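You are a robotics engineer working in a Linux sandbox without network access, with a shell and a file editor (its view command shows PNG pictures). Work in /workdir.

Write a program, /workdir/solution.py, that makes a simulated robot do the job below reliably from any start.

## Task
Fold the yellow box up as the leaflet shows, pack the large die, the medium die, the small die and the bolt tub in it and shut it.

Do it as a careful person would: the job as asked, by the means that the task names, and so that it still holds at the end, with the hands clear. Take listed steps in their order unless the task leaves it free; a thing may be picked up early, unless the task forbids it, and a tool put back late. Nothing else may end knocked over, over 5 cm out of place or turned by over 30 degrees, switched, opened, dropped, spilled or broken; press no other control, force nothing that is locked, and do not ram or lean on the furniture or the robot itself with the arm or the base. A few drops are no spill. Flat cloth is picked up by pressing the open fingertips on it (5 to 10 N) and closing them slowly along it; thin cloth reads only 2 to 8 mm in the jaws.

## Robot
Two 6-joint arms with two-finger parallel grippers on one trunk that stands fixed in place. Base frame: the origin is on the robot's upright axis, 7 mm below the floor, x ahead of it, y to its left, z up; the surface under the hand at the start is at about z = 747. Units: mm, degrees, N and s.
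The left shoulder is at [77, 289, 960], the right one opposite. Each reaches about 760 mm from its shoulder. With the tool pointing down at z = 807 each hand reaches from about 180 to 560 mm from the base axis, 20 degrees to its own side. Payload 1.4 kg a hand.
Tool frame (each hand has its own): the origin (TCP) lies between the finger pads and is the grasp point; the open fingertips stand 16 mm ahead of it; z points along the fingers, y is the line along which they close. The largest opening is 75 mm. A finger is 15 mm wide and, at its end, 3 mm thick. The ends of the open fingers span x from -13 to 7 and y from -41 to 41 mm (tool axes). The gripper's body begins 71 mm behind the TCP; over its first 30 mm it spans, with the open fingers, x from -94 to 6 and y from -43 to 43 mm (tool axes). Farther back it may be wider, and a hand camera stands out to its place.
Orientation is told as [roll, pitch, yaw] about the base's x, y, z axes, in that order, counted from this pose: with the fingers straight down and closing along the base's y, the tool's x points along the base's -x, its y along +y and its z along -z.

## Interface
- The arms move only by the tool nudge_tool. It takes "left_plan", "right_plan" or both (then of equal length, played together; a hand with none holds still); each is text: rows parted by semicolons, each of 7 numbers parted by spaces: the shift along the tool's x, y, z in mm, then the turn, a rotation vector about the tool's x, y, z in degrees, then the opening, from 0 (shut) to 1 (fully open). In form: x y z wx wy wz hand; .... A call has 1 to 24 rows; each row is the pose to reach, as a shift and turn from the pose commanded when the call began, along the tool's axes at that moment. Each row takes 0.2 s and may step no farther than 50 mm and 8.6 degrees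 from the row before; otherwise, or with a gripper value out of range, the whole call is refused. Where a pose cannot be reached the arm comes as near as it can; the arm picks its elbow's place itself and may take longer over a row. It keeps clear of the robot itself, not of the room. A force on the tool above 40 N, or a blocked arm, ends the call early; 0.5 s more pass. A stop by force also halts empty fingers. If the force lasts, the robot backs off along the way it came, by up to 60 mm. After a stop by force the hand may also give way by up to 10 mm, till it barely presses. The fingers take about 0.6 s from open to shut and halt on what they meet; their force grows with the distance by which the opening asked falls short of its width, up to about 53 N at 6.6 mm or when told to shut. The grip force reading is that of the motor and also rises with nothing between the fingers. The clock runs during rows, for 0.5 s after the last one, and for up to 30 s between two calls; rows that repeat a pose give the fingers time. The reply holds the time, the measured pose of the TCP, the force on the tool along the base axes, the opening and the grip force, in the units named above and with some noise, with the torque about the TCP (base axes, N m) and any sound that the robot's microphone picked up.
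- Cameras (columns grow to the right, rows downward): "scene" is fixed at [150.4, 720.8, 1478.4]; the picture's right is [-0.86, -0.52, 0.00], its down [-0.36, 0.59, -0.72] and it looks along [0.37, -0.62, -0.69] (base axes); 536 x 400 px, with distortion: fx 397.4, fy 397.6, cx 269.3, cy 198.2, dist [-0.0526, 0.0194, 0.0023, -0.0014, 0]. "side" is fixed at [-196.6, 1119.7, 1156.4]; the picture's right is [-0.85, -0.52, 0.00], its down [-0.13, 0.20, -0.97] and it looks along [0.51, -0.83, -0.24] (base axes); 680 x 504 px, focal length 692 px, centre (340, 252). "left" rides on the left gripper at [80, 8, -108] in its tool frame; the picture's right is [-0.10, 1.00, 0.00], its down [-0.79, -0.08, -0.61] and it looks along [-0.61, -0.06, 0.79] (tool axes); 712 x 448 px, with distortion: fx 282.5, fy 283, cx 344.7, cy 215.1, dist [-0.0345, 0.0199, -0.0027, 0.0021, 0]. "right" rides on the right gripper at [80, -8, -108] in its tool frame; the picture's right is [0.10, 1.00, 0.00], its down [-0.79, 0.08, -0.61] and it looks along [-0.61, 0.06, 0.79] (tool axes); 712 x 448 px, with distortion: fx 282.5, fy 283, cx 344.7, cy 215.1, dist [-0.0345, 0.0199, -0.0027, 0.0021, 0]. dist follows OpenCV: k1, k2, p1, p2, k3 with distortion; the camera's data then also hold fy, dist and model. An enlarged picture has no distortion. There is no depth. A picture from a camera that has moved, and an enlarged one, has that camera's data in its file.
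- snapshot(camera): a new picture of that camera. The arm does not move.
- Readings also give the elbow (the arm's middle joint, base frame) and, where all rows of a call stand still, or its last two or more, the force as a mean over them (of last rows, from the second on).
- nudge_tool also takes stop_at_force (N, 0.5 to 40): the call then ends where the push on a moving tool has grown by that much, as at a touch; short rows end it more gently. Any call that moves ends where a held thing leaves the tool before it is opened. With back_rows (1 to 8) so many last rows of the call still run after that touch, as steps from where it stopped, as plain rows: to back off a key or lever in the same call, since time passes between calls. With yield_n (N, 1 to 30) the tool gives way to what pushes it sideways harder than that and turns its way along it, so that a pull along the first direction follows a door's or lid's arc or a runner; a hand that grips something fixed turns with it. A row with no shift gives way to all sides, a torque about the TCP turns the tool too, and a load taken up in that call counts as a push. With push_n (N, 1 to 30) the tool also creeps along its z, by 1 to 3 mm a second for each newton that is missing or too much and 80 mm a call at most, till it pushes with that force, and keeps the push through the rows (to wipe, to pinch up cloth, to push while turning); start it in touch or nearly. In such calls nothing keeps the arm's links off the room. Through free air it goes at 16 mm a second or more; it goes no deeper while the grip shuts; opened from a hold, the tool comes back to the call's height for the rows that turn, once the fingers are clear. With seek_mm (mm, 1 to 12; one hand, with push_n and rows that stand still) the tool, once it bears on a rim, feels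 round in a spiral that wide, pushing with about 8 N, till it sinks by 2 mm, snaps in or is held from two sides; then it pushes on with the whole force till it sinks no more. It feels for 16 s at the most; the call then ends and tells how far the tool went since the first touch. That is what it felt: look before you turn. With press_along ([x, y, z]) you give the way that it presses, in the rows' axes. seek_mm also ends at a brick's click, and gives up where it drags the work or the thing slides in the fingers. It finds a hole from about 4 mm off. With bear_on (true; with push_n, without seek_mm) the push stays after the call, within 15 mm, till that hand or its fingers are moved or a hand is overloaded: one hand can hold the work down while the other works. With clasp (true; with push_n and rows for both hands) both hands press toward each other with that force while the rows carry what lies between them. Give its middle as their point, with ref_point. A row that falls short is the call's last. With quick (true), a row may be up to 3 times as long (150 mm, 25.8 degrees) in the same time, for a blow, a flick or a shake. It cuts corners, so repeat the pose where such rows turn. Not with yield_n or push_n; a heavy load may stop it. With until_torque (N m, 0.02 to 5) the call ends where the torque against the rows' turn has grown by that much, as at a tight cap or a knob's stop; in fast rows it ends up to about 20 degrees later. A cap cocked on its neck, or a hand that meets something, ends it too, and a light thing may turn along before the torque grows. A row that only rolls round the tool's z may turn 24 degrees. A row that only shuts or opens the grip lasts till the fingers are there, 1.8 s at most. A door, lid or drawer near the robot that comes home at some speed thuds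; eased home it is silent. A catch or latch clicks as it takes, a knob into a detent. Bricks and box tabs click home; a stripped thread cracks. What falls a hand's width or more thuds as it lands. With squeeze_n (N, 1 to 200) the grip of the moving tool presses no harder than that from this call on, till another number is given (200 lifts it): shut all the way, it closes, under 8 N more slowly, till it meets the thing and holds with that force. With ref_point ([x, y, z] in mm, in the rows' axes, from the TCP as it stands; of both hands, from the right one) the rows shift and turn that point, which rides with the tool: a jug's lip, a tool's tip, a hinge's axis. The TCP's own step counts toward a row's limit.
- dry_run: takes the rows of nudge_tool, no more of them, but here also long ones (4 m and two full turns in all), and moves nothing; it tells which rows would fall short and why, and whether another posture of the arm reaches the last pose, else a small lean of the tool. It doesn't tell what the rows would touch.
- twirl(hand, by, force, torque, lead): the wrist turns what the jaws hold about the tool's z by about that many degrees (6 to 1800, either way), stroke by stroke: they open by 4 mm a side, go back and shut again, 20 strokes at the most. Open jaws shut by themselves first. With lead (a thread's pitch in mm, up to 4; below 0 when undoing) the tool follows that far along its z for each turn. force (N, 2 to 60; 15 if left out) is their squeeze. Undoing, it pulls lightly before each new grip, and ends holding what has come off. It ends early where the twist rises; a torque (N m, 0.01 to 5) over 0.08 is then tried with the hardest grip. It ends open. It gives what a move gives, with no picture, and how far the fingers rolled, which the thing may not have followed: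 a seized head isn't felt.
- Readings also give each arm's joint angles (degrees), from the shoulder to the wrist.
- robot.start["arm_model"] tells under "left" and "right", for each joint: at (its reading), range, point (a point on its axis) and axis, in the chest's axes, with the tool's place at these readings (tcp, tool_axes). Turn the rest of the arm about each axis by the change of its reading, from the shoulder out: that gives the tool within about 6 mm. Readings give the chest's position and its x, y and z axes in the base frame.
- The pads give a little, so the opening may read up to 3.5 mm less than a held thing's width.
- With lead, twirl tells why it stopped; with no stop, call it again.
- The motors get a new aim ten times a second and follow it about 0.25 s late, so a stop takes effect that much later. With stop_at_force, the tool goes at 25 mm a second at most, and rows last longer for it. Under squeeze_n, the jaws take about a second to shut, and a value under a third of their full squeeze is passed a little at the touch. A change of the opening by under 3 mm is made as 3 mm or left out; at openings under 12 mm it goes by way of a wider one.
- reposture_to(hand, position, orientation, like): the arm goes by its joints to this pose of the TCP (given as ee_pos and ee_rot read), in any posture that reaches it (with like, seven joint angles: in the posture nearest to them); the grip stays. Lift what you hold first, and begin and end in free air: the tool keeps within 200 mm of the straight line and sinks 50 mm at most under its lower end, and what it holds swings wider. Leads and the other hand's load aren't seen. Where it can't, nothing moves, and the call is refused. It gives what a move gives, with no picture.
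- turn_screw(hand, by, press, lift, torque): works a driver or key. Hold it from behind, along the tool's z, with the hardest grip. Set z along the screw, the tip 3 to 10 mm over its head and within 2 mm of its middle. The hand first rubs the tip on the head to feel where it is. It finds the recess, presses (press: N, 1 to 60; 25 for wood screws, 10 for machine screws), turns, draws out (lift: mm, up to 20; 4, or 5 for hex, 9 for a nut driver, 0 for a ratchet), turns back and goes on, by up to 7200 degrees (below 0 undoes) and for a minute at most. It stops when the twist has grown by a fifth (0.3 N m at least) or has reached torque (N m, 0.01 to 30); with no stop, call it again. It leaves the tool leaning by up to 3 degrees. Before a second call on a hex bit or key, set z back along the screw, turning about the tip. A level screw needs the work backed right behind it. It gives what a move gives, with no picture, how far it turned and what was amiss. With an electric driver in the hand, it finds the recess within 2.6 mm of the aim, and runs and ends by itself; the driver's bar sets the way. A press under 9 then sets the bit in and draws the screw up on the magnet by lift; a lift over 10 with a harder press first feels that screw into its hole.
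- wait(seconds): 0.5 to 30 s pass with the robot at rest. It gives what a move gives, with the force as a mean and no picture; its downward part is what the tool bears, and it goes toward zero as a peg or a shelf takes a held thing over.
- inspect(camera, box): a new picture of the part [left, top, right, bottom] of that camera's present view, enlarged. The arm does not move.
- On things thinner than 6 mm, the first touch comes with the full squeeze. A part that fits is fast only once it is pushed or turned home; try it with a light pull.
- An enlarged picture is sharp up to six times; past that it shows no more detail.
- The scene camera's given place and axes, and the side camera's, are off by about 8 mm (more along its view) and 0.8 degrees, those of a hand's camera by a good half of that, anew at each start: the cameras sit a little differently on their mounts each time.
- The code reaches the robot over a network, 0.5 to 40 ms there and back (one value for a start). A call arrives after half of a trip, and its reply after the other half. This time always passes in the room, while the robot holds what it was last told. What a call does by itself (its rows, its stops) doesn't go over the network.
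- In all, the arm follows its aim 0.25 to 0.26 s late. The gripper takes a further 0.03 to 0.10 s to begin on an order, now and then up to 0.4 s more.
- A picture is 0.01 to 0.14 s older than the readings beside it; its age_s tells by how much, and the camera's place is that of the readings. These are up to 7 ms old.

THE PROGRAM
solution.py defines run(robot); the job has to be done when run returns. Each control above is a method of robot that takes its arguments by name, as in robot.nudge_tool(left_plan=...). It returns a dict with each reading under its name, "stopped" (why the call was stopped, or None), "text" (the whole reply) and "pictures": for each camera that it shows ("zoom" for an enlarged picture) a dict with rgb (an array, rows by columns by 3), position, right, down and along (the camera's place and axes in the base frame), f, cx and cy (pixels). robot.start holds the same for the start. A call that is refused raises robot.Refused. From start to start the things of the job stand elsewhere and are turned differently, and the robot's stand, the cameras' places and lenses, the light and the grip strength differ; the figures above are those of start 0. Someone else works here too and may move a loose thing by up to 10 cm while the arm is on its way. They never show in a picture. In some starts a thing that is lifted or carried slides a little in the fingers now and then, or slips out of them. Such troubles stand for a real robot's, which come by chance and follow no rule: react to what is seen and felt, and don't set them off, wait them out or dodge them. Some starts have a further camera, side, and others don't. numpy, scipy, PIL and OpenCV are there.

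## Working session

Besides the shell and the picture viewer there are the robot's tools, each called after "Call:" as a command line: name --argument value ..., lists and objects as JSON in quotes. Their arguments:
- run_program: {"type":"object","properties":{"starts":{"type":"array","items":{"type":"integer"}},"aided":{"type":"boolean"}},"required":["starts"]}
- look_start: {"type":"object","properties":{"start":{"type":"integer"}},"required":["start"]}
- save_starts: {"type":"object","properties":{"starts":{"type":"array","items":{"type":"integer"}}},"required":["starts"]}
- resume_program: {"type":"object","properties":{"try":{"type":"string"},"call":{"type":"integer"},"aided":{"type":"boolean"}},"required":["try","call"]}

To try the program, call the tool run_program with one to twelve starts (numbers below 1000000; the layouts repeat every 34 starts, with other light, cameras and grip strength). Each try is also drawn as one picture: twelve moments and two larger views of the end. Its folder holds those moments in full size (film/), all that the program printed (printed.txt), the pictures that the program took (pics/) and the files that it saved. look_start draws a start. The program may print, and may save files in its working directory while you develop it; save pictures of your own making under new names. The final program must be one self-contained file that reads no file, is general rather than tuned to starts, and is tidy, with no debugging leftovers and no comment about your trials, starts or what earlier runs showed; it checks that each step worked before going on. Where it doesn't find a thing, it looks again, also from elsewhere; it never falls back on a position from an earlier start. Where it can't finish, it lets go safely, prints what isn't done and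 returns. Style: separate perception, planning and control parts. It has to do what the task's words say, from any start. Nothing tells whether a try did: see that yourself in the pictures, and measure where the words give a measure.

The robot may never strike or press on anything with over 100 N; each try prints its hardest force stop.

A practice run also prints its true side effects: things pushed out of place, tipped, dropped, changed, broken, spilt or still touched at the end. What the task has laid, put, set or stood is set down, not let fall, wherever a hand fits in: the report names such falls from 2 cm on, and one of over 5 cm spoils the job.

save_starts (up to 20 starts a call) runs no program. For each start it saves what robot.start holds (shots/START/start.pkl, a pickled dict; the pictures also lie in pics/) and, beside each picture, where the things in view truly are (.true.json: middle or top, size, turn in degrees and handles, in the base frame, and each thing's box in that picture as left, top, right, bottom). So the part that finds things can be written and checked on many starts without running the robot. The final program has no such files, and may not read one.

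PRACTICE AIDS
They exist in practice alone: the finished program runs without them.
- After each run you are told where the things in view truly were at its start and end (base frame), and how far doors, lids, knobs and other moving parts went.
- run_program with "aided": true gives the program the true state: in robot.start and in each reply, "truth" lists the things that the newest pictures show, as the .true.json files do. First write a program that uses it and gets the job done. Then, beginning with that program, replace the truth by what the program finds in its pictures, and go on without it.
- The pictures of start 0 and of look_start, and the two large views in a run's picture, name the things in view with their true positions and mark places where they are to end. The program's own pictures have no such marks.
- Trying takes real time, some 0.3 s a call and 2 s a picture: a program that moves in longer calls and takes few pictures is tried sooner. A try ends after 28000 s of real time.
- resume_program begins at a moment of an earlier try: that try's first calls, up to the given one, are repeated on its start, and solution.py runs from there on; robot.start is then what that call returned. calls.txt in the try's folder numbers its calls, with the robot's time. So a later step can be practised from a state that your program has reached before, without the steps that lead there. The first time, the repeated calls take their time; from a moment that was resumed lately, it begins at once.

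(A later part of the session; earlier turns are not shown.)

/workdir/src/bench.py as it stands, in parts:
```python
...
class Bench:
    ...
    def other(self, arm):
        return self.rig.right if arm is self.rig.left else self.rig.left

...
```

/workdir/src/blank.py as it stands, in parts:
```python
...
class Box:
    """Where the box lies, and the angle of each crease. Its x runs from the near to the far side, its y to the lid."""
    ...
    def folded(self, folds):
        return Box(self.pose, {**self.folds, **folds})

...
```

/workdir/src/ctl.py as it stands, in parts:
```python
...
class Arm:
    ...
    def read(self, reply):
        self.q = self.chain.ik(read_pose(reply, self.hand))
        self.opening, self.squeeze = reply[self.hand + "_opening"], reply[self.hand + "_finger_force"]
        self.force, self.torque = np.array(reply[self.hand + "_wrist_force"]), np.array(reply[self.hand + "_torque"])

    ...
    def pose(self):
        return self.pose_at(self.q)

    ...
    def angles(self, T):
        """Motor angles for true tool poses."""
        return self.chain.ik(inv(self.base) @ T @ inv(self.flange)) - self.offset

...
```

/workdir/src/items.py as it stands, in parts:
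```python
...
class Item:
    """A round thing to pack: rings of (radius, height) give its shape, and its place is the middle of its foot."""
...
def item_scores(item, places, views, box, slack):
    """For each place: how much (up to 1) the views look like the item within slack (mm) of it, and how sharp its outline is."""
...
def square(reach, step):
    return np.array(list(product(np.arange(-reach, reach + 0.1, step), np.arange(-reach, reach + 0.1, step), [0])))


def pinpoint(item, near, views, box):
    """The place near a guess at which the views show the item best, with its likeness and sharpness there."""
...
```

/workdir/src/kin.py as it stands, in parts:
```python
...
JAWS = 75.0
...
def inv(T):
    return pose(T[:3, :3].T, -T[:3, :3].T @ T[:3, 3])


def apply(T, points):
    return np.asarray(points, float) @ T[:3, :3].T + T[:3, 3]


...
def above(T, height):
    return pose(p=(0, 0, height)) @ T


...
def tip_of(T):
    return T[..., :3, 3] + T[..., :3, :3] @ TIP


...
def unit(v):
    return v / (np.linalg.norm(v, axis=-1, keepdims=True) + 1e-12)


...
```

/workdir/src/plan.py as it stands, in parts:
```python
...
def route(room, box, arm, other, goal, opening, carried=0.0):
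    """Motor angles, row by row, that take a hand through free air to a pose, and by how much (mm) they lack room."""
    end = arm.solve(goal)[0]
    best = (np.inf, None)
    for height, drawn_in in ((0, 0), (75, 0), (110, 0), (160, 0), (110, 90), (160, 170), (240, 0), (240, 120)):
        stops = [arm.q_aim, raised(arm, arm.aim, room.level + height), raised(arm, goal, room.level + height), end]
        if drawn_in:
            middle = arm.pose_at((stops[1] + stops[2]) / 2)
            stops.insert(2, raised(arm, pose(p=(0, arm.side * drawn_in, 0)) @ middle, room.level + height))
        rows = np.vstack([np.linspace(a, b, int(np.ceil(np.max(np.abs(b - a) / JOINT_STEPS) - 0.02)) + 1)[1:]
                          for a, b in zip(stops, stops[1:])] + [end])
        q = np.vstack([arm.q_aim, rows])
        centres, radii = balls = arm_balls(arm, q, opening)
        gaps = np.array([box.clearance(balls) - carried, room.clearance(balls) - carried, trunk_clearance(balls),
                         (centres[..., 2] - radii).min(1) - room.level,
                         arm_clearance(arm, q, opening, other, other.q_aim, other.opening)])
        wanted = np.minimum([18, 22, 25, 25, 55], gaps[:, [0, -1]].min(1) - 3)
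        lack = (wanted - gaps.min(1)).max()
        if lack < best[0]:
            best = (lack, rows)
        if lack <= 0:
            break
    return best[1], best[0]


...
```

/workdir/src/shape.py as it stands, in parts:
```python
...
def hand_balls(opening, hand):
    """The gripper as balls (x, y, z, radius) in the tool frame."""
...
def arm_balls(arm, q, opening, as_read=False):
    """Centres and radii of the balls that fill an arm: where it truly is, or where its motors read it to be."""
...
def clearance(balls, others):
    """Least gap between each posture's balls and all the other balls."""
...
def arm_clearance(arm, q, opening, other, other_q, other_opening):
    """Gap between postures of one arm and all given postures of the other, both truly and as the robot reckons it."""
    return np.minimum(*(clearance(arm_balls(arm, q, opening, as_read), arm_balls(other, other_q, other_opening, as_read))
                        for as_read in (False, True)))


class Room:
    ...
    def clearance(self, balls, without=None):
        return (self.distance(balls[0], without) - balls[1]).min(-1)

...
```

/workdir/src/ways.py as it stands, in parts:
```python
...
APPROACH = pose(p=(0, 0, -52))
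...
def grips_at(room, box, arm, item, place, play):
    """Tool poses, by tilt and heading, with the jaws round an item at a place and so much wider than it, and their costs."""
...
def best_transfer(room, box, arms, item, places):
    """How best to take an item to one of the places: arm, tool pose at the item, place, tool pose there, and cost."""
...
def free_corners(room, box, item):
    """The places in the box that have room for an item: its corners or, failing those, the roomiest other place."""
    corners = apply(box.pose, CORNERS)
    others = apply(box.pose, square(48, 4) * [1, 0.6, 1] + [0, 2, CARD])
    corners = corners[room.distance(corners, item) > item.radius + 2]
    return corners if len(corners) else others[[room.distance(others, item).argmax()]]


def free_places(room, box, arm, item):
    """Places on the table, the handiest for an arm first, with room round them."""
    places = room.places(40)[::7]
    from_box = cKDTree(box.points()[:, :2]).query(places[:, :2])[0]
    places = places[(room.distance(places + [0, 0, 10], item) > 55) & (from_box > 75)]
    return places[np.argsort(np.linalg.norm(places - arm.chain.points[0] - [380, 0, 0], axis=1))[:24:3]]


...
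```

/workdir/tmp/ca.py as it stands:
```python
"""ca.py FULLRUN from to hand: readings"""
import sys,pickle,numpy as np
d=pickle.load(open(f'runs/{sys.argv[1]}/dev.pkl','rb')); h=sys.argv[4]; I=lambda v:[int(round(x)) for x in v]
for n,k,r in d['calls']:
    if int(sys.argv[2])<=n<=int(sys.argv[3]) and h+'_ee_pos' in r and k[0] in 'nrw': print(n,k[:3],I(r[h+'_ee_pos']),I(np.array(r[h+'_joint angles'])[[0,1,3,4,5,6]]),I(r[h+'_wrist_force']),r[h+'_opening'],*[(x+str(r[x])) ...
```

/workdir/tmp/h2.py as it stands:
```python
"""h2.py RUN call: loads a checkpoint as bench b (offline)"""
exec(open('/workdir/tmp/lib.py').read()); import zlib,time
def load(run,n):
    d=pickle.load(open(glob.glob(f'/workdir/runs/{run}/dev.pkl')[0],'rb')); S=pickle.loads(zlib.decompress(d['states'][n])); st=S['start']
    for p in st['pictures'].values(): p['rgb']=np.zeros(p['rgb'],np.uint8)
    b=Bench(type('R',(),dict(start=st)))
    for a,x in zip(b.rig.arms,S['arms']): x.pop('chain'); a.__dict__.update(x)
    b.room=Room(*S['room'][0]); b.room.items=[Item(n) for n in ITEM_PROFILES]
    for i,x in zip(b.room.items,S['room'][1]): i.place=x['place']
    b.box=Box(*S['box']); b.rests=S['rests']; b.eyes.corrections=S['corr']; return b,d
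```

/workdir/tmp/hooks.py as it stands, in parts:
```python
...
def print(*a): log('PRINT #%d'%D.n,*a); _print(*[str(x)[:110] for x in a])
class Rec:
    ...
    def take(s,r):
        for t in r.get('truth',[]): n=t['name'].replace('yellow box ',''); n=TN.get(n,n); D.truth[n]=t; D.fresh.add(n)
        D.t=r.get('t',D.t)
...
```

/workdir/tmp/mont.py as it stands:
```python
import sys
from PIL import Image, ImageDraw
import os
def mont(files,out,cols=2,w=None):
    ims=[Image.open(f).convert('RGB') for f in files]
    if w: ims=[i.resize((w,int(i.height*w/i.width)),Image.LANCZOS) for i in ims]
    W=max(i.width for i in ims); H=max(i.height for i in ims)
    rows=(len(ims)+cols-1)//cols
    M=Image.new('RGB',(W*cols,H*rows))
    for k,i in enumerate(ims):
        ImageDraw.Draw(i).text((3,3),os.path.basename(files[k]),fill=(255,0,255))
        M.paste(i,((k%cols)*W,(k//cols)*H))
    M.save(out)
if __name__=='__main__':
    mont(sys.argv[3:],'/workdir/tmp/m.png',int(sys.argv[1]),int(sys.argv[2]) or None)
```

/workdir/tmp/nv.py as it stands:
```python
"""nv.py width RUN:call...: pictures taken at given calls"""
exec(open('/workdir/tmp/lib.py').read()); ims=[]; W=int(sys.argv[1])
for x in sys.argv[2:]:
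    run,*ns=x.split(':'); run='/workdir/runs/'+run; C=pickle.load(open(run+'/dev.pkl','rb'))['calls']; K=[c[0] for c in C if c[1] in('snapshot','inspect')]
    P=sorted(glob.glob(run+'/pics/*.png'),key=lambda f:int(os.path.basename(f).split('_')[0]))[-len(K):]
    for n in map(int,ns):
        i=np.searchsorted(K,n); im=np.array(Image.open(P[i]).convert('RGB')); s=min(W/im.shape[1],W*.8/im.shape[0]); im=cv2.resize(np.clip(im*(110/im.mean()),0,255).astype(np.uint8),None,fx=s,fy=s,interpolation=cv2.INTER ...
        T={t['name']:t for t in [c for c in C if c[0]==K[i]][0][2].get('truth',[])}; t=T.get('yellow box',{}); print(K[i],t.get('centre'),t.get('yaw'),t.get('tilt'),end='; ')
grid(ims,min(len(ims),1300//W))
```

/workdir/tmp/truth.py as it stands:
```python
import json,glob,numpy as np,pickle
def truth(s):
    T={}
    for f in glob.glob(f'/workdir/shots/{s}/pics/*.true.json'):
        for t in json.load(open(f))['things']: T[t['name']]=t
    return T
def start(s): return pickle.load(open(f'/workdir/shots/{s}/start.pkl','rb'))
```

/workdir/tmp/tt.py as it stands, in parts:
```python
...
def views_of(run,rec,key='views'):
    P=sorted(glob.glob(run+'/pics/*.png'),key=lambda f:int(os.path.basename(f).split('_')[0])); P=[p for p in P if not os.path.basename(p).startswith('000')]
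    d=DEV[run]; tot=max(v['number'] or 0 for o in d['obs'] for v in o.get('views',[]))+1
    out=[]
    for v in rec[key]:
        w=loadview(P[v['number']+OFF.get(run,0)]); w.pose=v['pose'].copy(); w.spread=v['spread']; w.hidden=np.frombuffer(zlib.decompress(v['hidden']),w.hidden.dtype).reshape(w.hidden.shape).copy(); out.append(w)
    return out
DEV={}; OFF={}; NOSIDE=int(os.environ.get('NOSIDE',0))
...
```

```bash
cd /workdir && python tmp/ca.py 130_start40 774 780 left; python tmp/nv.py 430 130_start40:773:774:790; sed -n '/def arm_balls/,/^def trunk/p;/^HAND/,/^$/p' src/*.py | head -70; grep -n "flap" runs/130_start48/dev.txt | head -12 | cut -c1-170; for r in 130_start52 130_start61; do echo == $r; n=$(grep -n ' pack -' runs/$r/dev.txt | head -1 | cut -d: -f1); tail -n +$((n-3)) runs/$r/dev.txt | grep -v 'left the tool' | head -26 | cut -c1-130; done
```

```text
775 nud [349, 243, 881] [-11, 11, 126, 33, 50, 11] [0, -2, -2] 0.0 
776 nud [424, 116, 909] [30, 32, 79, 64, 84, -61] [-4, 4, 0] 45.1 
777 nud [424, 49, 830] [42, 43, 81, 54, 94, -81] [1, 2, 7] 70.4 
778 nud [424, 48, 825] [42, 44, 81, 53, 94, -80] [-4, 8, 9] 70.3 
779 nud [424, 50, 828] [42, 43, 81, 54, 94, -81] [5, -4, 1] 75.0 
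780 nud [422, 56, 871] [42, 40, 76, 63, 95, -82] [-1, 0, -2] 75.0 
773 [401.0, 2.0, 736.0] 20.0 0; 774 [401.0, 2.0, 736.0] 20.0 0; 790 [387.0, -4.0, 736.0] 30.0 0; def arm_balls(arm, q, opening, as_read=False):
    """Centres and radii of the balls that fill an arm: where it truly is, or where its motors read it to be."""
    chain = arm.chain
    F = chain.frames(q if as_read else q + arm.offset)
    shoulder, elbow, wrist, swivel = (turned(F[i][..., :3, :3], chain.points[i]) + F[i][..., :3, 3] for i in (1, 2, 3, 4))
    links = [swivel, (swivel + wrist) / 2, wrist] + [wrist + (elbow - wrist) * s for s in np.linspace(0.15, 1, 7)]
    links += [elbow + (shoulder - elbow) * s for s in np.linspace(0.2, 1, 5)]
    hand, T = hand_balls(opening, arm.hand), F[-1] @ chain.tool
    centres = hand[:, :3] @ np.swapaxes(T[..., :3, :3], -1, -2) + T[..., None, :3, 3]
    return np.concatenate([centres, np.stack(links, -2)], -2), np.r_[hand[:, 3], 47, 44, 55, [45] * 12]


def trunk_clearance(balls):
HAND_CORNERS = np.array([[80, 0, -120, 17], [-80, -40, -65, 18], [-80, 40, -65, 18], [-10, -50, -50, 12], [-10, 50, -50, 12],
                         [0, -38, 12, 4], [0, 38, 12, 4], [-43, 0, -175, 28]], float)

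121:#539 t=1222/1052 flap l (0, 1, 0) 
122:  see#554 (421,138,-1) flap=28 agree 0.89/319
123:#554 t=1259/1080 flap l (0, 1, 0) 
124:  see#564 (421,138,-1) flap=53 agree 0.90/326
141:  examined#659 front=90 top=90 inner=90 flap=53 ns=89 nfe=90 nbe=90 nw=101 fs=90 ffe=90 fbe=91 fw=98
144:   lifted#668 tip [ -2.3 157.  177.5] dev [-2.3  1.2 -5.4] op 2.5 back=53 lid=11 flap=31
145:  see#672 (419,133,1) back=18 lid=1 flap=47 agree 0.86/334
148:   pushed#680 tip [ 42.6  35.7 141.1] dev [ 7.6 15.2 -3.7] op 0.0 back=91 lid=22 flap=-11
149:  see#684 (419,132,1) back=37 lid=9 agree 0.67/143 TRUE flap=11 SEEN flap=48
150:  see#694 (419,133,1) back=38 lid=8 agree 0.77/573 TRUE flap=11 SEEN flap=49
151:  examined#694 front=90 top=90 inner=90 back=39 lid=7 flap=12 ns=89 nfe=90 nbe=92 nw=98 fs=90 ffe=90 fbe=91 fw=99 WAS flap=49
173:  examined#769 front=90 top=90 inner=90 back=37 lid=6 flap=11 ns=90 nfe=90 nbe=89 nw=98 fs=89 ffe=90 fbe=88 fw=98
== 130_start52
  see#732 (371,-39,-0)  agree 0.93/460
   pushed#735 tip [-32.9  40.6 133.3] dev [  2.1  19.1 -12. ] op 0.0 back=91 lid=20 flap=34
  see#740 (371,-38,-1) back=38 lid=8 agree 0.92/511
#741 t=1490 pack -
   spot#746 large die shift [11.   2.5] like 0.92 err 10
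   find#750 2 ['l1']
   find#752 3 ['l2']
   spot#758 large die shift [14.5 -0.5] like 0.91 err 14
   find#762 2 ['l1']
   find#764 3 ['l3']
   settle#771 l [9.1, 6.7, 6.1, 6.3, 1.9]
   spot#772 large die shift [16.  -1.5] like 0.88 err 16
   find#776 2 ['l1']
   find#778 3 ['l2']
   spot#785 large die shift [14.   0.5] like 0.90 err 14
   find#789 2 ['l1']
   find#791 3 ['l2']
PRINT #791 Trying again: the large die does not stay in sight
  see#803 (371,-38,-3)  agree 0.86/1010 moved 1/3 TRUE fw=99 SEEN fw=104
  examined#803 front=90 top=90 inner=90 back=35 lid=6 flap=54 ns=89 nfe=90 nbe=91 nw=97 fs=90 ffe=90 fbe=90 fw=99 WAS fw=104
   find#806 2 ['s1', 'm1', 'l1', 'b2']
   find#808 3 ['s1', 'l1', 'm1', 'b2']
   find#810 4 ['l1', 's1', 'm2', 'b2']
#810 t=1650 pack -
   spot#816 large die shift [8.5 1.5] like 0.91 err 9
PRINT #823 Trying again: the large die is not in the hand
== 130_start61
  see#624 (397,147,9)  agree 0.88/296 moved 6/1
   pushed#627 tip [  1.7  47.2 139. ] dev [ 1.7 24.7 -5.6] op 0.0 lid=15 flap=51
  see#631 (398,146,9) back=36 lid=5 agree 0.80/256 TRUE lid=0 SEEN lid=5 POSE OFF 3.6/0.4
#632 t=1392 pack -
   find#635 1 ['l3', 's3', 'm382', 'b3']
   find#637 2 ['l4', 's3', 'm428', 'b3']
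   find#639 3 ['l4', 's2', 'b3']
   find#641 4 ['l4', 'm3', 's2', 'b2']
   spot#643 large die shift [-1.  0.] like 0.92 err 3
   spot#653 large die shift [-3.5  0.5] like 0.94 err 2
#653 t=1444 pack -
   find#655 1 ['s3', 'l3', 'm428', 'b3']
   find#657 2 ['s3', 'l4', 'b2']
   find#659 3 ['s5', 'm7', 'l4', 'b2']
#659 t=1456 carry l to (400,0,30)
  see#671 (400,1,31)  agree 0.44/147
#671 t=1485 pack -
   spot#675 large die shift [-4.  -1.5] like 0.93 err 4
   spot#687 large die shift [-3. -5.] like 0.86 err 4
  see#689 (398,0,31)  agree 0.47/142
#689 t=1516 pack -
   spot#694 medium die shift [14.   4.5] like 0.85 err 13
   find#696 1 ['m167']
   find#698 2 ['m10']
   settle#703 l [10.0, 7.3, 4.2, 2.1]
   spot#704 medium die shift [16.   5.5] like 0.81 err 12
```

View /workdir/tmp/m.png

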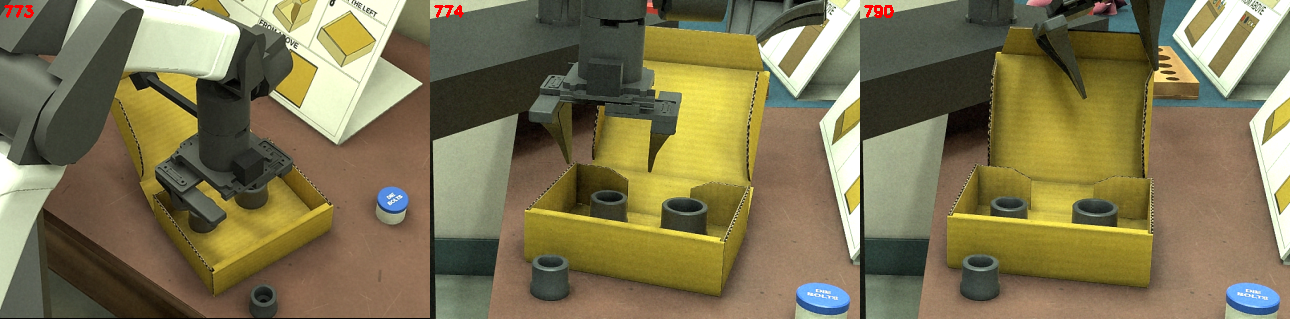

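```bash
cd /workdir && grep -h " back l" runs/130_*/dev.txt; grep -h "pushed#" runs/130_*/dev.txt runs/12[68]*/dev.txt; ls runs/130_start48; python tmp/ca.py 130_start48 748 753 right; cat > tmp/a.py <<'E'
exec(open('/workdir/tmp/h2.py').read())
for run,n,m in (('130_start48',672,679),('130_start52',None,734),('130_start40',None,732)):
    d=pickle.load(open(f'runs/{run}/dev.pkl','rb')); n=max(k for k in d['states'] if k<m)
    b,d=load(run,n); r=[c for c in d['calls'] if c[0]<=m+1 and c[1]=='nudge_tool'][-1][2]; b.rig.take(r)
    a=b.rig.right; c,rad=arm_balls(a,a.q,0); B=b.box.folded({'back':91,'lid':23,'flap':52})
    g=np.array([B.clearance((c[i:i+1],rad[i:i+1])) for i in range(len(c))]); i=g.argmin()
    print(run,len(c),i,g.min().round(),apply(inv(B.pose),c[i]).round(),rad[i],tip_of(inv(B.pose)@a.pose).round(),(inv(B.pose)@a.pose)[:3,[0,2]].T.round(2))
print(hand_balls(0,'right').round()[40:].tolist())
E
python tmp/a.py; python tmp/nv.py 430 130_start48:681:752 130_start52:816
```

```text
#866 t=1677/1566 back l (35, 1, 0) pin [  0. -10.] tilt 40
#725 t=1455/1388 back l (35, 1, 0) pin [-45. -10.] tilt 20
#673 t=1524/1329 back l (35, 1, -12) pin [-45. -10.] tilt 20
#727 t=1435/1342 back l (-35, 1, -12) pin [-45. -10.] tilt 20
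#620 t=1338/1215 back l (0, 1, 0) pin [-45. -10.] tilt 20
   pushed#874 tip [ 34.8  28.7 137.1] dev [-0.2  6.3 -7.6] op 0.0 top=92 inner=87 back=90 lid=26 flap=52 fw=99
   pushed#733 tip [ 32.8  28.1 139.9] dev [-2.2  5.8 -4.6] op 0.0 back=91 lid=25 flap=50
   pushed#680 tip [ 42.6  35.7 141.1] dev [ 7.6 15.2 -3.7] op 0.0 back=91 lid=22 flap=-11
   pushed#735 tip [-32.9  40.6 133.3] dev [  2.1  19.1 -12. ] op 0.0 back=91 lid=20 flap=34
   pushed#627 tip [  1.7  47.2 139. ] dev [ 1.7 24.7 -5.6] op 0.0 lid=15 flap=51
   pushed#781 tip [-35.3  28.8 140.3] dev [-0.3  5.3 -4.8] op 0.0 top=83 inner=96 back=91 lid=31
calls.txt
dev.pkl
dev.txt
film
film.png
pics
printed.txt
solution.py
749 nud [685, -68, 800] [17, 72, 45, 15, 72, -17] [2, 0, 2] 65.9 
750 nud [684, -65, 800] [17, 72, 45, 15, 72, -17] [-6, -2, 2] 65.9 
751 nud [683, -65, 798] [17, 72, 45, 15, 72, -17] [-7, -3, 2] 65.9 
753 nud [228, -401, 950] [-25, -8, 119, 69, 90, -28] [3, -1, 2] 74.9 
130_start48 79 64 -23.0 [ -6. -44. 190.] 47.0 [-49. -14.  -1.] [[-1.   0.  -0.1]
 [ 0.1  0.3 -0.9]]
130_start52 79 64 -13.0 [ 38. -56. 176.] 47.0 [-44. -12.   0.] [[-1.   0.   0. ]
 [-0.   0.3 -0.9]]
130_start40 79 64 -16.0 [  6. -53. 188.] 47.0 [-48. -10.  -0.] [[-1.   0.  -0.1]
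 [ 0.1  0.3 -0.9]]
[[-35.0, 12.0, -52.0, 12.0], [-49.0, 12.0, -52.0, 12.0], [-64.0, 12.0, -52.0, 12.0], [-78.0, 12.0, -52.0, 12.0], [-83.0, -28.0, -72.0, 13.0], [-83.0, 0.0, -72.0, 13.0], [-83.0, 28.0, -72.0, 13.0], [-58.0, -28.0, -72.0, 13.0], [-58.0, 0.0, -72.0, 13.0], [-58.0, 28.0, -72.0, 13.0], [-32.0, -28.0, -72.0, 13.0], [-32.0, 0.0, -72.0, 13.0], [-32.0, 28.0, -72.0, 13.0], [-6.0, -28.0, -72.0, 13.0], [-6.0, 0.0, -72.0, 13.0], [-6.0, 28.0, -72.0, 13.0], [-43.0, 0.0, -100.0, 28.0], [-43.0, 0.0, -125.0, 28.0], [-43.0, 0.0, -150.0, 28.0], [-43.0, 0.0, -175.0, 28.0], [0.0, 0.0, -125.0, 8.0], [25.0, 0.0, -125.0, 8.0], [50.0, 0.0, -125.0, 8.0], [80.0, -8.0, -120.0, 17.0]]
681 [414.0, 129.0, 741.0] 1.0 0; 752 [428.0, -21.0, 741.0] 21.0 0; 816 [369.0, -41.0, 736.0] -4.0 0; 
```

View /workdir/tmp/m.png

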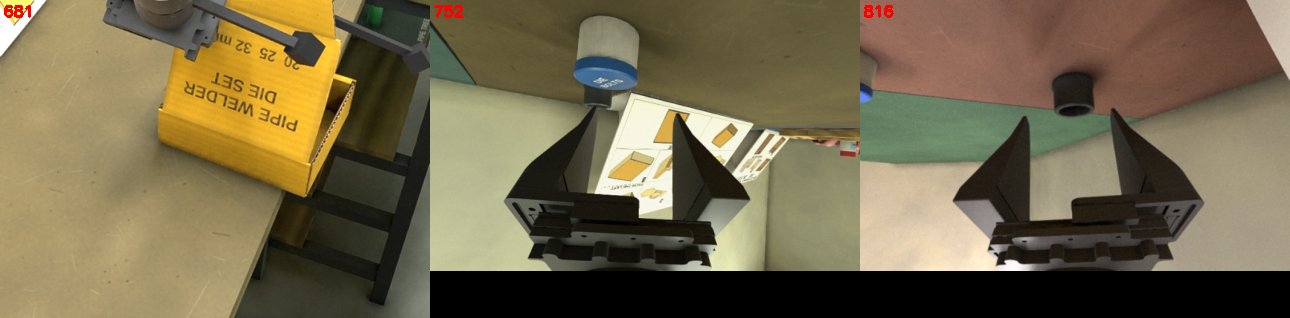

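```bash
cd /workdir && cat tmp/lib.py | cut -c1-220; sed -n 1,12p tmp/tt.py | cut -c1-260
```

```text
import json,pickle,glob,os,sys,time
from PIL import Image
for _f in open('/workdir/src/ORDER').read().split():
    exec(compile(open(f'/workdir/src/{_f}.py').read(),f'/workdir/src/{_f}.py','exec'))
sys.path.insert(0,'/workdir/tmp')
from truth import truth,start
from mont import mont
np.set_printoptions(precision=1,suppress=True,linewidth=200)
def loadpic(f):
    d=json.load(open(f[:-4]+'.json')); d['rgb']=np.array(Image.open(f).convert('RGB')); return d
def loadview(f): return View(loadpic(f))
def save(a,f='/workdir/tmp/m.png'): Image.fromarray(a).save(f)
def grid(ims,cols):
    h=max(i.shape[0] for i in ims); w=max(i.shape[1] for i in ims)
    ims=[np.pad(i,((0,h-i.shape[0]),(0,w-i.shape[1]),(0,0))) for i in ims]; ims+=[ims[0]*0]*(-len(ims)%cols)
    save(np.vstack([np.hstack(ims[i:i+cols]) for i in range(0,len(ims),cols)]))
class Fake:
    def __init__(s,st): s.start=st
def draw_room(room,v,tag='',boxes=()):
    g=np.dstack([Room.CELLS,np.full(Room.CELLS.shape[:2],room.level)]); p=v.project(g)
    o=(sample(v.rgb,p)*v.inside(p)[...,None]).astype(np.uint8)
    o[room.heights>0]=o[room.heights>0]//2+np.uint8([120,0,0])
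    o[(room.inset>0)&(room.inset<7)]=(0,255,255)
    for b in boxes:
        c=room.cells_of(apply(b.pose,RIM_POINT[RIM_BEYOND<0])[:,:2]); o[c]=(0,255,0)
    o=np.ascontiguousarray(o[::-1,::-1][10:,10:-30]); cv2.putText(o,str(tag),(3,18),0,.6,(255,255,0),2); return o
def draw_fit(v,box,w=None):
    o=v.rgb.copy(); o[v.hidden>0]=o[v.hidden>0]//2+np.uint8([0,0,50]); e=Edges(v,box,NAMES,3.)
    for p,f,off,b in zip(v.project(e.points),e.found,e.offset,e.backed): cv2.circle(o,tuple(np.rint(p).astype(int).tolist()),1,(0,255,0) if f and abs(off)<1.2 else (0,0,255) if b else (255,0,0),-1)
    return o if w is None else cv2.resize(o,(w,w*o.shape[0]//o.shape[1]),interpolation=cv2.INTER_AREA)
"""tt.py RUNGLOB...: offline tracker test on recorded observations"""
exec(open('/workdir/tmp/lib.py').read()); import zlib
def views_of(run,rec,key='views'):
    P=sorted(glob.glob(run+'/pics/*.png'),key=lambda f:int(os.path.basename(f).split('_')[0])); P=[p for p in P if not os.path.basename(p).startswith('000')]
    d=DEV[run]; tot=max(v['number'] or 0 for o in d['obs'] for v in o.get('views',[]))+1
    out=[]
    for v in rec[key]:
        w=loadview(P[v['number']+OFF.get(run,0)]); w.pose=v['pose'].copy(); w.spread=v['spread']; w.hidden=np.frombuffer(zlib.decompress(v['hidden']),w.hidden.dtype).reshape(w.hidden.shape).copy(); out.append(w)
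    return out
DEV={}; OFF={}; NOSIDE=int(os.environ.get('NOSIDE',0))
def records(run):
    DEV[run]=d=pickle.load(open(run+'/dev.pkl','rb')); R=[o for o in d['obs'] if 'true_folds' in o]
```

```bash
cd /workdir && cat > tmp/a.py <<'E'
exec(open('/workdir/tmp/tt.py').read().split('def records')[0])
def sight(item, near, view, box):
    place, likeness, _ = pinpoint(item, near, [view], box)
    ray_ = unit(place + [0, 0, item.height / 2] - view.pose[:3, 3])
    places = (place + square(2, 0.5) + np.arange(-24, 25, 2)[:, None, None] * ray_).reshape(-1, 3)
    S = item_scores(item, places, [view], box, 2.5)
    sc=(np.array([.3,1])@S); k=sc.argmax()
    return place, places[k], S[0,k], sc.reshape(25,-1).max(1), ray_
for run in sorted(glob.glob('runs/130*')+glob.glob('runs/126_start35')):
    DEV[run]=d=pickle.load(open(run+'/dev.pkl','rb')); c=0
    for o in d['obs']:
        if 'near' in o and c<8:
            v=views_of(run,o)[0]; it=Item(o['items'][0]); p,q,l,pr,r=sight(it,o['near'],v,Box(o['pose'],o['folds'])); c+=1
            t=apply(d['M'],o['truth'][it.name]['centre'])[:2]
            print(run[-2:],o['n'],it.name[:1],'rayz %.2f'%r[2],'flat',(p[:2]-t).round(),'3d',(q[:2]-t).round(),'dz %.1f like %.2f gain %.2f'%(q[2]-p[2],l,pr.max()-pr[12]))
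E
python tmp/a.py
```

```text
35 364 b rayz -0.96 flat [-1.  0.] 3d [-1.  0.] dz 0.0 like 0.92 gain 0.00
35 378 b rayz -0.94 flat [-6. -2.] 3d [-6. -2.] dz 0.0 like 0.92 gain 0.00
35 798 m rayz -0.89 flat [-5.  0.] 3d [-5.  0.] dz 0.0 like 0.87 gain 0.00
35 812 m rayz -0.89 flat [-4. -2.] 3d [-4. -2.] dz 0.0 like 0.89 gain 0.00
35 831 l rayz -0.56 flat [-2. -3.] 3d [ 1. -0.] dz -2.2 like 0.92 gain 0.06
35 846 l rayz -0.62 flat [0. 4.] 3d [-0.  2.] dz 1.2 like 0.97 gain 0.09
35 851 m rayz -0.89 flat [-5. -1.] 3d [-6.  0.] dz -1.8 like 0.89 gain 0.02
35 863 m rayz -0.90 flat [-2. -2.] 3d [-2. -2.] dz 0.0 like 0.96 gain 0.00
37 302 m rayz -0.90 flat [-1. -1.] 3d [ 0. -0.] dz -1.8 like 0.91 gain 0.03
37 315 m rayz -0.90 flat [-2. -4.] 3d [-2. -3.] dz -1.8 like 0.91 gain 0.02
37 323 s rayz -0.57 flat [ 1. -3.] 3d [ 5. -0.] dz -2.3 like 0.87 gain 0.03
37 337 s rayz -0.65 flat [-0.  0.] 3d [3. 0.] dz -2.6 like 0.93 gain 0.04
37 900 l rayz -0.90 flat [-2.  0.] 3d [-0.  1.] dz -3.6 like 0.89 gain 0.08
37 911 l rayz -0.90 flat [ 1. -2.] 3d [ 1. -2.] dz 0.0 like 0.91 gain 0.00
37 919 m rayz -0.81 flat [-1. -1.] 3d [ 2. -2.] dz -3.2 like 0.93 gain 0.05
37 930 m rayz -0.84 flat [ 0. -1.] 3d [ 0. -1.] dz 0.0 like 0.96 gain 0.00
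40 741 l rayz -0.26 flat [ 2. -2.] 3d [7. 0.] dz -1.0 like 0.62 gain 0.07
40 754 l rayz -0.42 flat [-0.  3.] 3d [-0.  1.] dz 0.8 like 0.96 gain 0.02
40 761 m rayz -0.90 flat [-1. -1.] 3d [-1. -1.] dz 0.0 like 0.91 gain 0.00
40 771 m rayz -0.91 flat [ 1. -3.] 3d [ 2. -4.] dz -1.8 like 0.92 gain 0.01
40 808 s rayz -0.91 flat [-1. -0.] 3d [-1. -0.] dz 0.0 like 0.93 gain 0.00
40 825 s rayz -0.90 flat [-1.  0.] 3d [-1.  0.] dz 0.0 like 0.87 gain 0.00
40 835 b rayz -0.56 flat [2. 4.] 3d [2. 4.] dz 0.0 like 0.90 gain 0.00
40 849 b rayz -0.68 flat [3. 1.] 3d [12.  5.] dz -6.8 like 0.78 gain 0.04
48 703 s rayz -0.90 flat [-2. -0.] 3d [-2. -0.] dz 0.0 like 0.92 gain 0.00
48 715 s rayz -0.90 flat [-0. -3.] 3d [-0. -3.] dz 0.0 like 0.92 gain 0.00
48 736 l rayz -0.57 flat [ 1. -2.] 3d [ 3. -2.] dz -1.1 like 0.82 gain 0.03
48 746 l rayz -0.65 flat [1. 2.] 3d [1. 1.] dz 1.3 like 0.97 gain 0.05
48 752 m rayz -0.27 flat [-53.  -4.] 3d [-71. -20.] dz 6.4 like 0.13 gain 0.10
52 318 m rayz -0.91 flat [-1. -2.] 3d [ 0. -2.] dz -3.6 like 0.94 gain 0.05
52 330 m rayz -0.92 flat [-4. -2.] 3d [-2. -1.] dz -3.7 like 0.94 gain 0.05
52 341 b rayz -0.97 flat [-3. -0.] 3d [-3. -1.] dz -5.8 like 0.93 gain 0.06
52 355 b rayz -0.95 flat [-2. -2.] 3d [-3. -1.] dz -3.8 like 0.94 gain 0.04
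52 746 l rayz -0.39 flat [10. -0.] 3d [8. 0.] dz 0.8 like 0.91 gain 0.03
52 758 l rayz -0.38 flat [14. -2.] 3d [ 9. -0.] dz 2.3 like 0.90 gain 0.17
52 772 l rayz -0.37 flat [15. -4.] 3d [ 9. -1.] dz 3.0 like 0.90 gain 0.23
52 785 l rayz -0.37 flat [14. -1.] 3d [9. 1.] dz 2.2 like 0.90 gain 0.17
61 643 l rayz -0.90 flat [ 1. -3.] 3d [ 0. -2.] dz -1.8 like 0.92 gain 0.01
61 653 l rayz -0.90 flat [-1. -2.] 3d [-1. -2.] dz 0.0 like 0.94 gain 0.00
61 675 l rayz -0.91 flat [-1. -4.] 3d [-0. -4.] dz -1.8 like 0.93 gain 0.04
61 687 l rayz -0.90 flat [ 1. -4.] 3d [ 1. -4.] dz 0.0 like 0.86 gain 0.00
61 694 m rayz -0.27 flat [12. -3.] 3d [ 8. -1.] dz 1.6 like 0.87 gain 0.13
61 704 m rayz -0.28 flat [11. -3.] 3d [ 6. -1.] dz 2.2 like 0.88 gain 0.20
61 713 m rayz -0.27 flat [10. -3.] 3d [ 7. -2.] dz 1.6 like 0.87 gain 0.09
61 721 m rayz -0.31 flat [-11.   3.] 3d [-30.  12.] dz 6.2 like 0.28 gain 0.03
```

```bash
cd /workdir && python tmp/ca.py 130_start52 811 826 left; grep -n -A14 "PRINT #823" runs/130_start52/dev.txt | cut -c1-120; cat > tmp/a.py <<'E'
exec(open('/workdir/tmp/h2.py').read())
b,d=load('130_start52',810); it=b.room.items[0]; print(it.place,b.room.level,b.box.pose[:3,3])
for a in b.rig.arms:
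    P,c=grips_at(b.room,b.box,a,it,it.place,26); print(a.hand,c.min(1).round(),c.argmin(1))
for pl in (free_corners(b.room,b.box,it),free_places(b.room,b.box,b.rig.right,it)):
    a,g,p,r,c=best_transfer(b.room,b.box,b.rig.arms,it,pl); print(a.hand,c,p,a.angles(g),g[:3,2],tip_of(g))
for n,k,r in d['calls']:
    if 815<=n<=823 and k[0]=='n': b.rig.take(r); print(n,tip_of(a.pose),a.pose[:3,:3].T.round(2).tolist())
E
python tmp/a.py
```

```text
811 nud [233, 398, 946] [-24, -7, 119, 68, 90, -26] [0, -2, 2] 75.0 
812 nud [616, 35, 881] [26, 56, 52, 30, 93, 3] [0, 0, 2] 75.0 
813 nud [610, 37, 797] [26, 60, 63, 16, 93, 3] [2, -1, 2] 72.0 
814 nud [610, 40, 796] [26, 60, 63, 16, 93, 3] [-7, 5, 1] 72.0 
815 nud [613, 40, 799] [26, 60, 62, 17, 93, 3] [-6, 2, 0] 72.0 
817 nud [647, 34, 768] [25, 75, 41, 24, 93, 2] [-6, 3, 1] 72.0 
818 nud [653, 31, 761] [25, 78, 34, 26, 92, 2] [-11, 4, 2] 72.0 
819 nud [653, 31, 760] [25, 79, 34, 27, 92, 2] [-9, 4, 3] 44.6 
820 nud [660, 28, 808] [25, 76, 29, 32, 92, 2] [-2, 1, -2] 37.7 
821 nud [663, 26, 822] [25, 75, 29, 32, 92, 2] [-9, 4, 1] 9.9 stopped in row 1 (left hand): the held thing left the tool; 
822 nud [402, -20, 816] [50, 34, 104, 12, 119, 41] [1, 0, 2] 0.0 
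823 nud [402, -18, 817] [50, 34, 104, 12, 119, 41] [-1, 0, -2] 0.0 
824 nud [401, -16, 814] [50, 34, 104, 12, 119, 42] [2, -4, -1] 16.1 
825 nud [398, -11, 862] [49, 30, 99, 25, 119, 42] [0, 0, -3] 16.1 
826 nud [398, -10, 862] [49, 30, 99, 25, 119, 42] [-1, 1, -3] 16.1 
162:PRINT #823 Trying again: the large die is not in the hand
163-  see#836 (371,-38,-3)  agree 0.87/1090
164-  examined#836 front=90 top=90 inner=90 back=35 lid=6 flap=54 ns=89 nfe=90 nbe=91 nw=97 fs=90 ffe=90 fbe=90 fw=99
165-   find#839 2 ['s1', 'm1', 'l1', 'b2']
166-   find#841 3 ['s1', 'l2', 'm1', 'b2']
167-   find#843 4 ['l2', 's1', 'm1', 'b1']
168-#843 t=1725 pack -
169-PRINT #844 Trying again: the left hand has no free way
170-  see#856 (371,-38,-3)  agree 0.87/1158
171-  examined#856 front=90 top=90 inner=90 back=35 lid=6 flap=54 ns=89 nfe=90 nbe=91 nw=97 fs=90 ffe=90 fbe=90 fw=99
172-   find#859 2 ['m1', 's1', 'l1', 'b1']
173-   find#861 3 ['s1', 'l2', 'm1', 'b1']
174-   find#863 4 ['s1', 'm1', 'l3', 'b1']
175-#863 t=1775 pack -
176-PRINT #864 Trying again: the left hand has no free way
[650.  37. 733.] 732.9650527785845 [371.1 -37.6 733. ]
left [   6.    6.  789.  787.  787.  786.  787.  787.  789.  808. 1093.] [32 34  0  1  1  0 21 21 21 23 23]
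right [   8.  409.  807.  806.  805.  805.  805.  806.  807.  836. 1269.] [ 3  3  0  0  5 27 26 16 16 15 27]
left 9.94950617746428 [409.5 -11.7 736. ] [25.5 75.2 41.6 22.6 92.9  2.8] [ 0.6 -0.2 -0.8] [654.6  35.3 743. ]
left 10.513137746443547 [570. -30. 733.] [25.5 75.2 41.6 22.6 92.9  2.8] [ 0.6 -0.2 -0.8] [654.6  35.3 743. ]
815 [623.1  46.6 782.8] [[-0.72, 0.26, -0.64], [0.34, 0.94, -0.0], [0.6, -0.22, -0.77]]
817 [657.4  40.7 751.2] [[-0.72, 0.26, -0.64], [0.34, 0.94, 0.0], [0.6, -0.22, -0.77]]
818 [663.2  38.  744.8] [[-0.72, 0.26, -0.64], [0.34, 0.94, 0.0], [0.6, -0.22, -0.77]]
819 [663.1  37.5 743.9] [[-0.72, 0.27, -0.64], [0.35, 0.94, 0.0], [0.6, -0.22, -0.77]]
820 [671.7  34.3 791.9] [[-0.69, 0.26, -0.67], [0.35, 0.94, -0.0], [0.63, -0.24, -0.74]]
821 [674.6  32.3 805.9] [[-0.68, 0.25, -0.68], [0.35, 0.94, -0.0], [0.64, -0.24, -0.73]]
822 [413.5 -13.1 800.4] [[-0.77, -0.01, -0.64], [-0.01, 1.0, -0.01], [0.64, -0.0, -0.77]]
823 [414.3 -10.4 800.8] [[-0.77, -0.01, -0.64], [-0.01, 1.0, -0.0], [0.64, 0.0, -0.77]]
```

```bash
cd /workdir && cat > tmp/gr.py <<'E'
"""gr.py RUN: jaw openings after each item grip"""
import sys,glob,pickle,re
for run in sorted(sum([glob.glob(f'runs/{r}*') for r in sys.argv[1:]],[])):
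    d=pickle.load(open(run+'/dev.pkl','rb')); C={c[0]:c for c in d['calls']}; L=open(run+'/calls.txt').read().splitlines()
    for m in re.finditer(r'spot#(\d+) (\w)',open(run+'/dev.txt').read()):
        n=int(m[1])+1; seq=[]
        while n in C and C[n][1]=='nudge_tool': seq.append(C[n][2]); n+=1
        for h in('left','right'):
            o=[(r[h+'_opening'],round(r[h+'_finger_force'])) for r in seq if r[h+'_finger_force']>15]
            if len(o)>1 and len(seq)>6: print(run[5:],m[1],m[2],h[0],[x[0] for x in o],o[0][1])
E
python tmp/gr.py 130 126; sed -n 819,822p runs/130_start52/calls.txt | cut -c1-300
```

```text
126_start35 364 b r [37.9, 37.9, 37.9, 37.9, 37.9, 37.9, 37.9, 37.9, 37.9] 21
126_start35 378 b l [2.4, 2.2, 2.2] 28
126_start35 798 m r [37.7, 37.7, 37.7, 37.7, 37.7, 37.7, 37.7, 37.7, 37.7] 43
126_start35 812 m l [2.4, 2.2, 2.2] 27
126_start35 831 l r [44.4, 44.4, 44.4, 44.4, 44.4, 44.4] 42
126_start35 851 m r [37.2, 37.2, 37.2, 37.2, 37.2, 37.2] 42
126_start35 868 s r [32.4, 32.4, 32.4, 32.4, 32.4, 32.4, 32.4] 42
126_start35 887 b l [38.2, 38.2, 38.2, 38.2, 38.2, 38.2, 37.9] 22
126_start37 282 m l [0.0, 0.0, 0.0, 0.0, 0.0, 0.0, 0.0, 0.0, 0.0] 42
126_start37 282 m r [38.0, 38.0, 38.0, 38.0] 46
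126_start37 292 m l [0.0, 2.3, 1.9] 43
130_start37 302 m r [38.0, 38.0, 38.0, 38.0, 38.0] 46
130_start37 323 s r [32.3, 32.3, 32.3, 32.3, 32.3, 32.3, 32.3, 32.7] 44
130_start37 900 l r [41.0, 41.0, 41.0, 41.0, 41.0] 46
130_start37 919 m r [37.2, 37.2, 37.2, 37.2] 43
130_start37 937 s r [32.3, 32.3, 32.3, 32.3, 32.3, 32.3, 32.3] 44
130_start37 957 b r [38.8, 38.8, 38.8, 38.8, 38.8, 38.8, 38.8, 38.8] 22
130_start40 741 l l [0.0, 0.0, 0.0, 0.0, 0.0, 0.0, 0.0, 0.0, 0.0, 0.0, 0.0, 0.0] 41
130_start40 741 l r [44.7, 44.7, 44.7, 44.7, 44.7, 44.7, 44.7, 44.7] 45
130_start40 761 m l [0.0, 0.0, 0.0, 0.0, 0.0, 0.0, 0.0, 0.0, 0.0] 41
130_start40 761 m r [37.3, 37.2, 37.2, 37.2, 37.2] 44
130_start40 808 s r [32.5, 32.5, 32.5, 32.5, 32.5, 32.5, 32.5, 32.5, 32.5, 32.5] 44
130_start40 835 b r [38.4, 38.4, 38.4, 38.4, 38.4] 22
130_start48 703 s r [32.5, 32.5, 32.5, 32.5, 32.5, 32.5, 32.5] 44
130_start48 736 l r [44.8, 44.8, 44.8, 44.8, 44.8] 43
130_start52 318 m r [37.5, 37.5, 37.5, 37.5, 37.5] 40
130_start52 341 b r [38.9, 38.9, 38.9, 38.9, 38.9, 38.9, 38.9, 38.9, 38.9] 23
130_start52 816 l l [44.6, 0.0, 0.0] 40
130_start61 643 l r [44.4, 44.4, 44.7, 44.7, 44.7] 45
130_start61 675 l r [44.7, 44.7, 44.7, 44.7, 44.7, 44.7, 44.7] 44
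130_start61 756 m l [44.7, 44.7, 44.7, 44.7, 44.7] 44
130_start61 775 s r [28.1, 28.1, 28.1, 28.1, 28.1, 28.1, 28.1, 28.1] 45
130_start61 794 b r [38.9, 38.9, 38.9, 38.9, 38.9] 22
819 1670.0 s nudge_tool
820 1671.6 s nudge_tool
821 1672.3 s nudge_tool
822 1677.3 s nudge_tool
```

```bash
cd /workdir && grep -A26 "spot#704" runs/130_start61/dev.txt | grep -v examined | cut -c1-110; python tmp/ca.py 130_start61 690 722 left;  cat > tmp/a.py <<'E'
exec(open('/workdir/tmp/h2.py').read())
src=open('src/plan.py').read().replace("        if lack < best[0]:","        print(height,drawn_in,wanted.round(),gaps.min(1).round(),gaps.argmin(1),len(q))\n        if lack < best[0]:"); exec(src)
for run,n,i in(('130_start52',843,0),('130_start61',689,1)):
    b,d=load(run,n); it=b.room.items[i]; print([x.place for x in b.room.items],b.box.pose[:3,3])
    for a in b.rig.arms:
        P,c=grips_at(b.room,b.box,a,it,it.place,26); print(a.hand,c.min(1).round()[:3],c.argmin(1)[:3])
    for pl in (free_corners(b.room,b.box,it),free_places(b.room,b.box,b.rig.right,it)):
        a,g,p,r,c=best_transfer(b.room,b.box,b.rig.arms,it,pl); print(a.hand,c,p,a.angles(g),g[:3,2],tip_of(g))
    o=b.other(a); poses=np.array([g,r]); poses=np.concatenate([poses, above(poses, 70)]); print('way',arm_clearance(o, o.q_aim, o.opening, a, a.angles(poses), JAWS))
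    route(b.room,b.box,a,b.other(a),g@APPROACH,75)
E
python tmp/a.py
```

```text
   spot#704 medium die shift [16.   5.5] like 0.81 err 12
   find#706 1 ['m167']
   find#708 2 ['m10']
   settle#712 l [8.6, 6.8, 0.8]
   spot#713 medium die shift [16.   5.5] like 0.83 err 11
   find#715 1 ['m167']
   find#717 2 ['m10']
   spot#721 medium die shift [-5.5 11.5] like 0.33 err 11
   find#723 1 ['m167']
   find#725 2 ['m10']
PRINT #725 Trying again: the medium die does not stay in sight
  see#736 (400,3,30)  agree 0.61/370 TRUE lid=-0 flap=51 SEEN lid=4 flap=61
   find#738 1 ['s3', 'l2', 'm366', 'b3']
   find#740 2 ['l4', 's3', 'm3', 'b4']
#740 t=1629 pack -
   spot#746 medium die shift [16. -5.] like 0.74 err 19
   find#748 1 ['m270']
   find#750 2 ['m270']
   spot#756 medium die shift [0.  4.5] like 0.78 err 270
   spot#766 medium die shift [-3. -1.] like 0.76 err 337
  see#768 (400,2,30)  agree 0.80/256
#768 t=1681 pack -
   settle#774 r [6.2, 6.9, 4.9, 6.4, 6.0]
   spot#775 small die shift [-0.5 -2.5] like 0.95 err 4
   spot#788 small die shift [-3.5 -8.5] like 0.77 err 2
  see#790 (400,2,30)  agree 0.76/198 TRUE ffe=90 SEEN ffe=75
690 nud [376, 401, 949] [-16, 25, 82, 76, 89, -16] [6, 1, 2] 75.1 
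691 nud [636, 67, 787] [22, 60, 71, 1, 92, 2] [-7, 4, 0] 66.1 
692 nud [642, 67, 790] [22, 60, 70, 1, 92, 2] [-7, 3, 2] 66.1 
693 nud [641, 69, 786] [22, 60, 70, 1, 92, 2] [-2, 0, 2] 66.1 
695 nud [371, 402, 950] [-16, 24, 83, 75, 89, -16] [6, 2, 0] 75.1 
697 nud [371, 402, 950] [-16, 24, 83, 75, 89, -16] [5, 1, 0] 75.1 
699 nud [371, 402, 950] [-16, 24, 83, 75, 89, -16] [5, 2, 1] 75.1 
700 nud [636, 59, 789] [23, 60, 70, 2, 92, 3] [-6, 3, 3] 66.1 
701 nud [640, 63, 791] [23, 60, 70, 1, 92, 2] [4, -2, 0] 66.1 
702 nud [641, 68, 789] [22, 60, 71, 0, 92, 2] [6, -3, -1] 66.1 
703 nud [640, 69, 788] [22, 60, 71, 1, 92, 2] [4, -3, 0] 66.1 
705 nud [376, 402, 952] [-16, 25, 81, 76, 90, -15] [4, 0, 1] 75.1 
707 nud [376, 402, 952] [-16, 25, 81, 76, 90, -15] [4, 1, 1] 75.1 
709 nud [376, 402, 952] [-16, 25, 81, 76, 90, -15] [4, 1, 1] 75.1 
710 nud [632, 62, 788] [23, 59, 72, 1, 92, 3] [-7, 3, 2] 66.1 
711 nud [634, 63, 788] [23, 59, 72, 1, 92, 2] [-8, 3, 2] 66.1 
712 nud [638, 69, 787] [22, 59, 72, 1, 92, 2] [-7, 3, 3] 66.1 
714 nud [373, 405, 950] [-17, 24, 82, 76, 90, -16] [5, 1, 1] 75.1 
716 nud [373, 404, 950] [-17, 24, 82, 76, 90, -16] [5, 0, 1] 75.1 
718 nud [373, 404, 950] [-17, 24, 82, 76, 90, -16] [5, 1, 0] 75.1 
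719 nud [635, 63, 785] [23, 60, 72, 1, 92, 2] [-6, 2, 2] 66.1 
720 nud [639, 69, 787] [22, 60, 71, 0, 92, 2] [-3, 1, -1] 66.1 
722 nud [376, 402, 950] [-16, 25, 82, 76, 90, -16] [5, 1, 2] 75.1 
[array([661. ,  33.5, 733. ]), array([ 402., -196.,  733.]), array([ 469.5, -152.5,  733. ]), array([519.5, -95. , 733. ])] [370.9 -37.8 733. ]
left [  6.  11. 789.] [34 34  0]
right [ 10. 419. 807.] [3 3 0]
left 13.099758244532474 [409.4 -11.9 736. ] [25.6 69.9 58.5  1.  93.6  2.3] [ 0.7 -0.3 -0.6] [667.   31.3 744. ]
left 12.517071692405082 [588. -60. 733.] [25.6 69.9 58.5  1.  93.6  2.3] [ 0.7 -0.3 -0.6] [667.   31.3 744. ]
way 2.1055545806884766
0 0 [ 6. 20. 25. 25. 55.] [ -6. -16.  57.  42. 110.] [13  7  0 16 15] 17
75 0 [ 6. 20. 25. 25. 55.] [  3. -15.  57.  42. 104.] [13  5  0 15 14] 17
110 0 [ 6. 20. 25. 25. 55.] [  9. -15.  57.  42. 102.] [15  5  0 15 13] 17
160 0 [ 6. 20. 25. 25. 55.] [  9. -12.  57.  42. 102.] [16  9  0 16 14] 18
110 90 [ 6. 20. 25. 25. 55.] [  9. -23.  57.  42. 102.] [19  8  0 19 17] 21
160 170 [ 6. 20. 25. 25. 55.] [  9. -31.  57.  42. 102.] [25 13  0 25 23] 27
240 0 [ 6. 20. 25. 25. 55.] [  9.   5.  57.  42. 102.] [21  9  0 21 19] 23
240 120 [ 6. 20. 25. 25. 55.] [  9. -12.  57.  42. 102.] [27 11  0 27 25] 29
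[array([414.6,  39. , 738.6]), array([683. ,  46. , 735.6]), array([569.5, -68. , 735.6]), array([648.5, -79.5, 735.6])] [398.4   0.2 735.6]
left [  7. 395. 782.] [34 34  0]
right [407. 791. 789.] [2 3 2]
left 22.631674932185717 [377.8 -37.6 738.6] [21.7 75.2 47.4  9.  91.5  1.6] [ 0.7 -0.3 -0.6] [689.   43.8 746.6]
left 13.20902698890295 [ 486.  -120.   735.6] [21.7 75.2 47.4  9.  91.5  1.6] [ 0.7 -0.3 -0.6] [689.   43.8 746.6]
way -35.09815216064453
0 0 [ 18.  22.  25.  25. -13.] [ 56.  25.  57.  40. -10.] [13 11  0 13 12] 14
```

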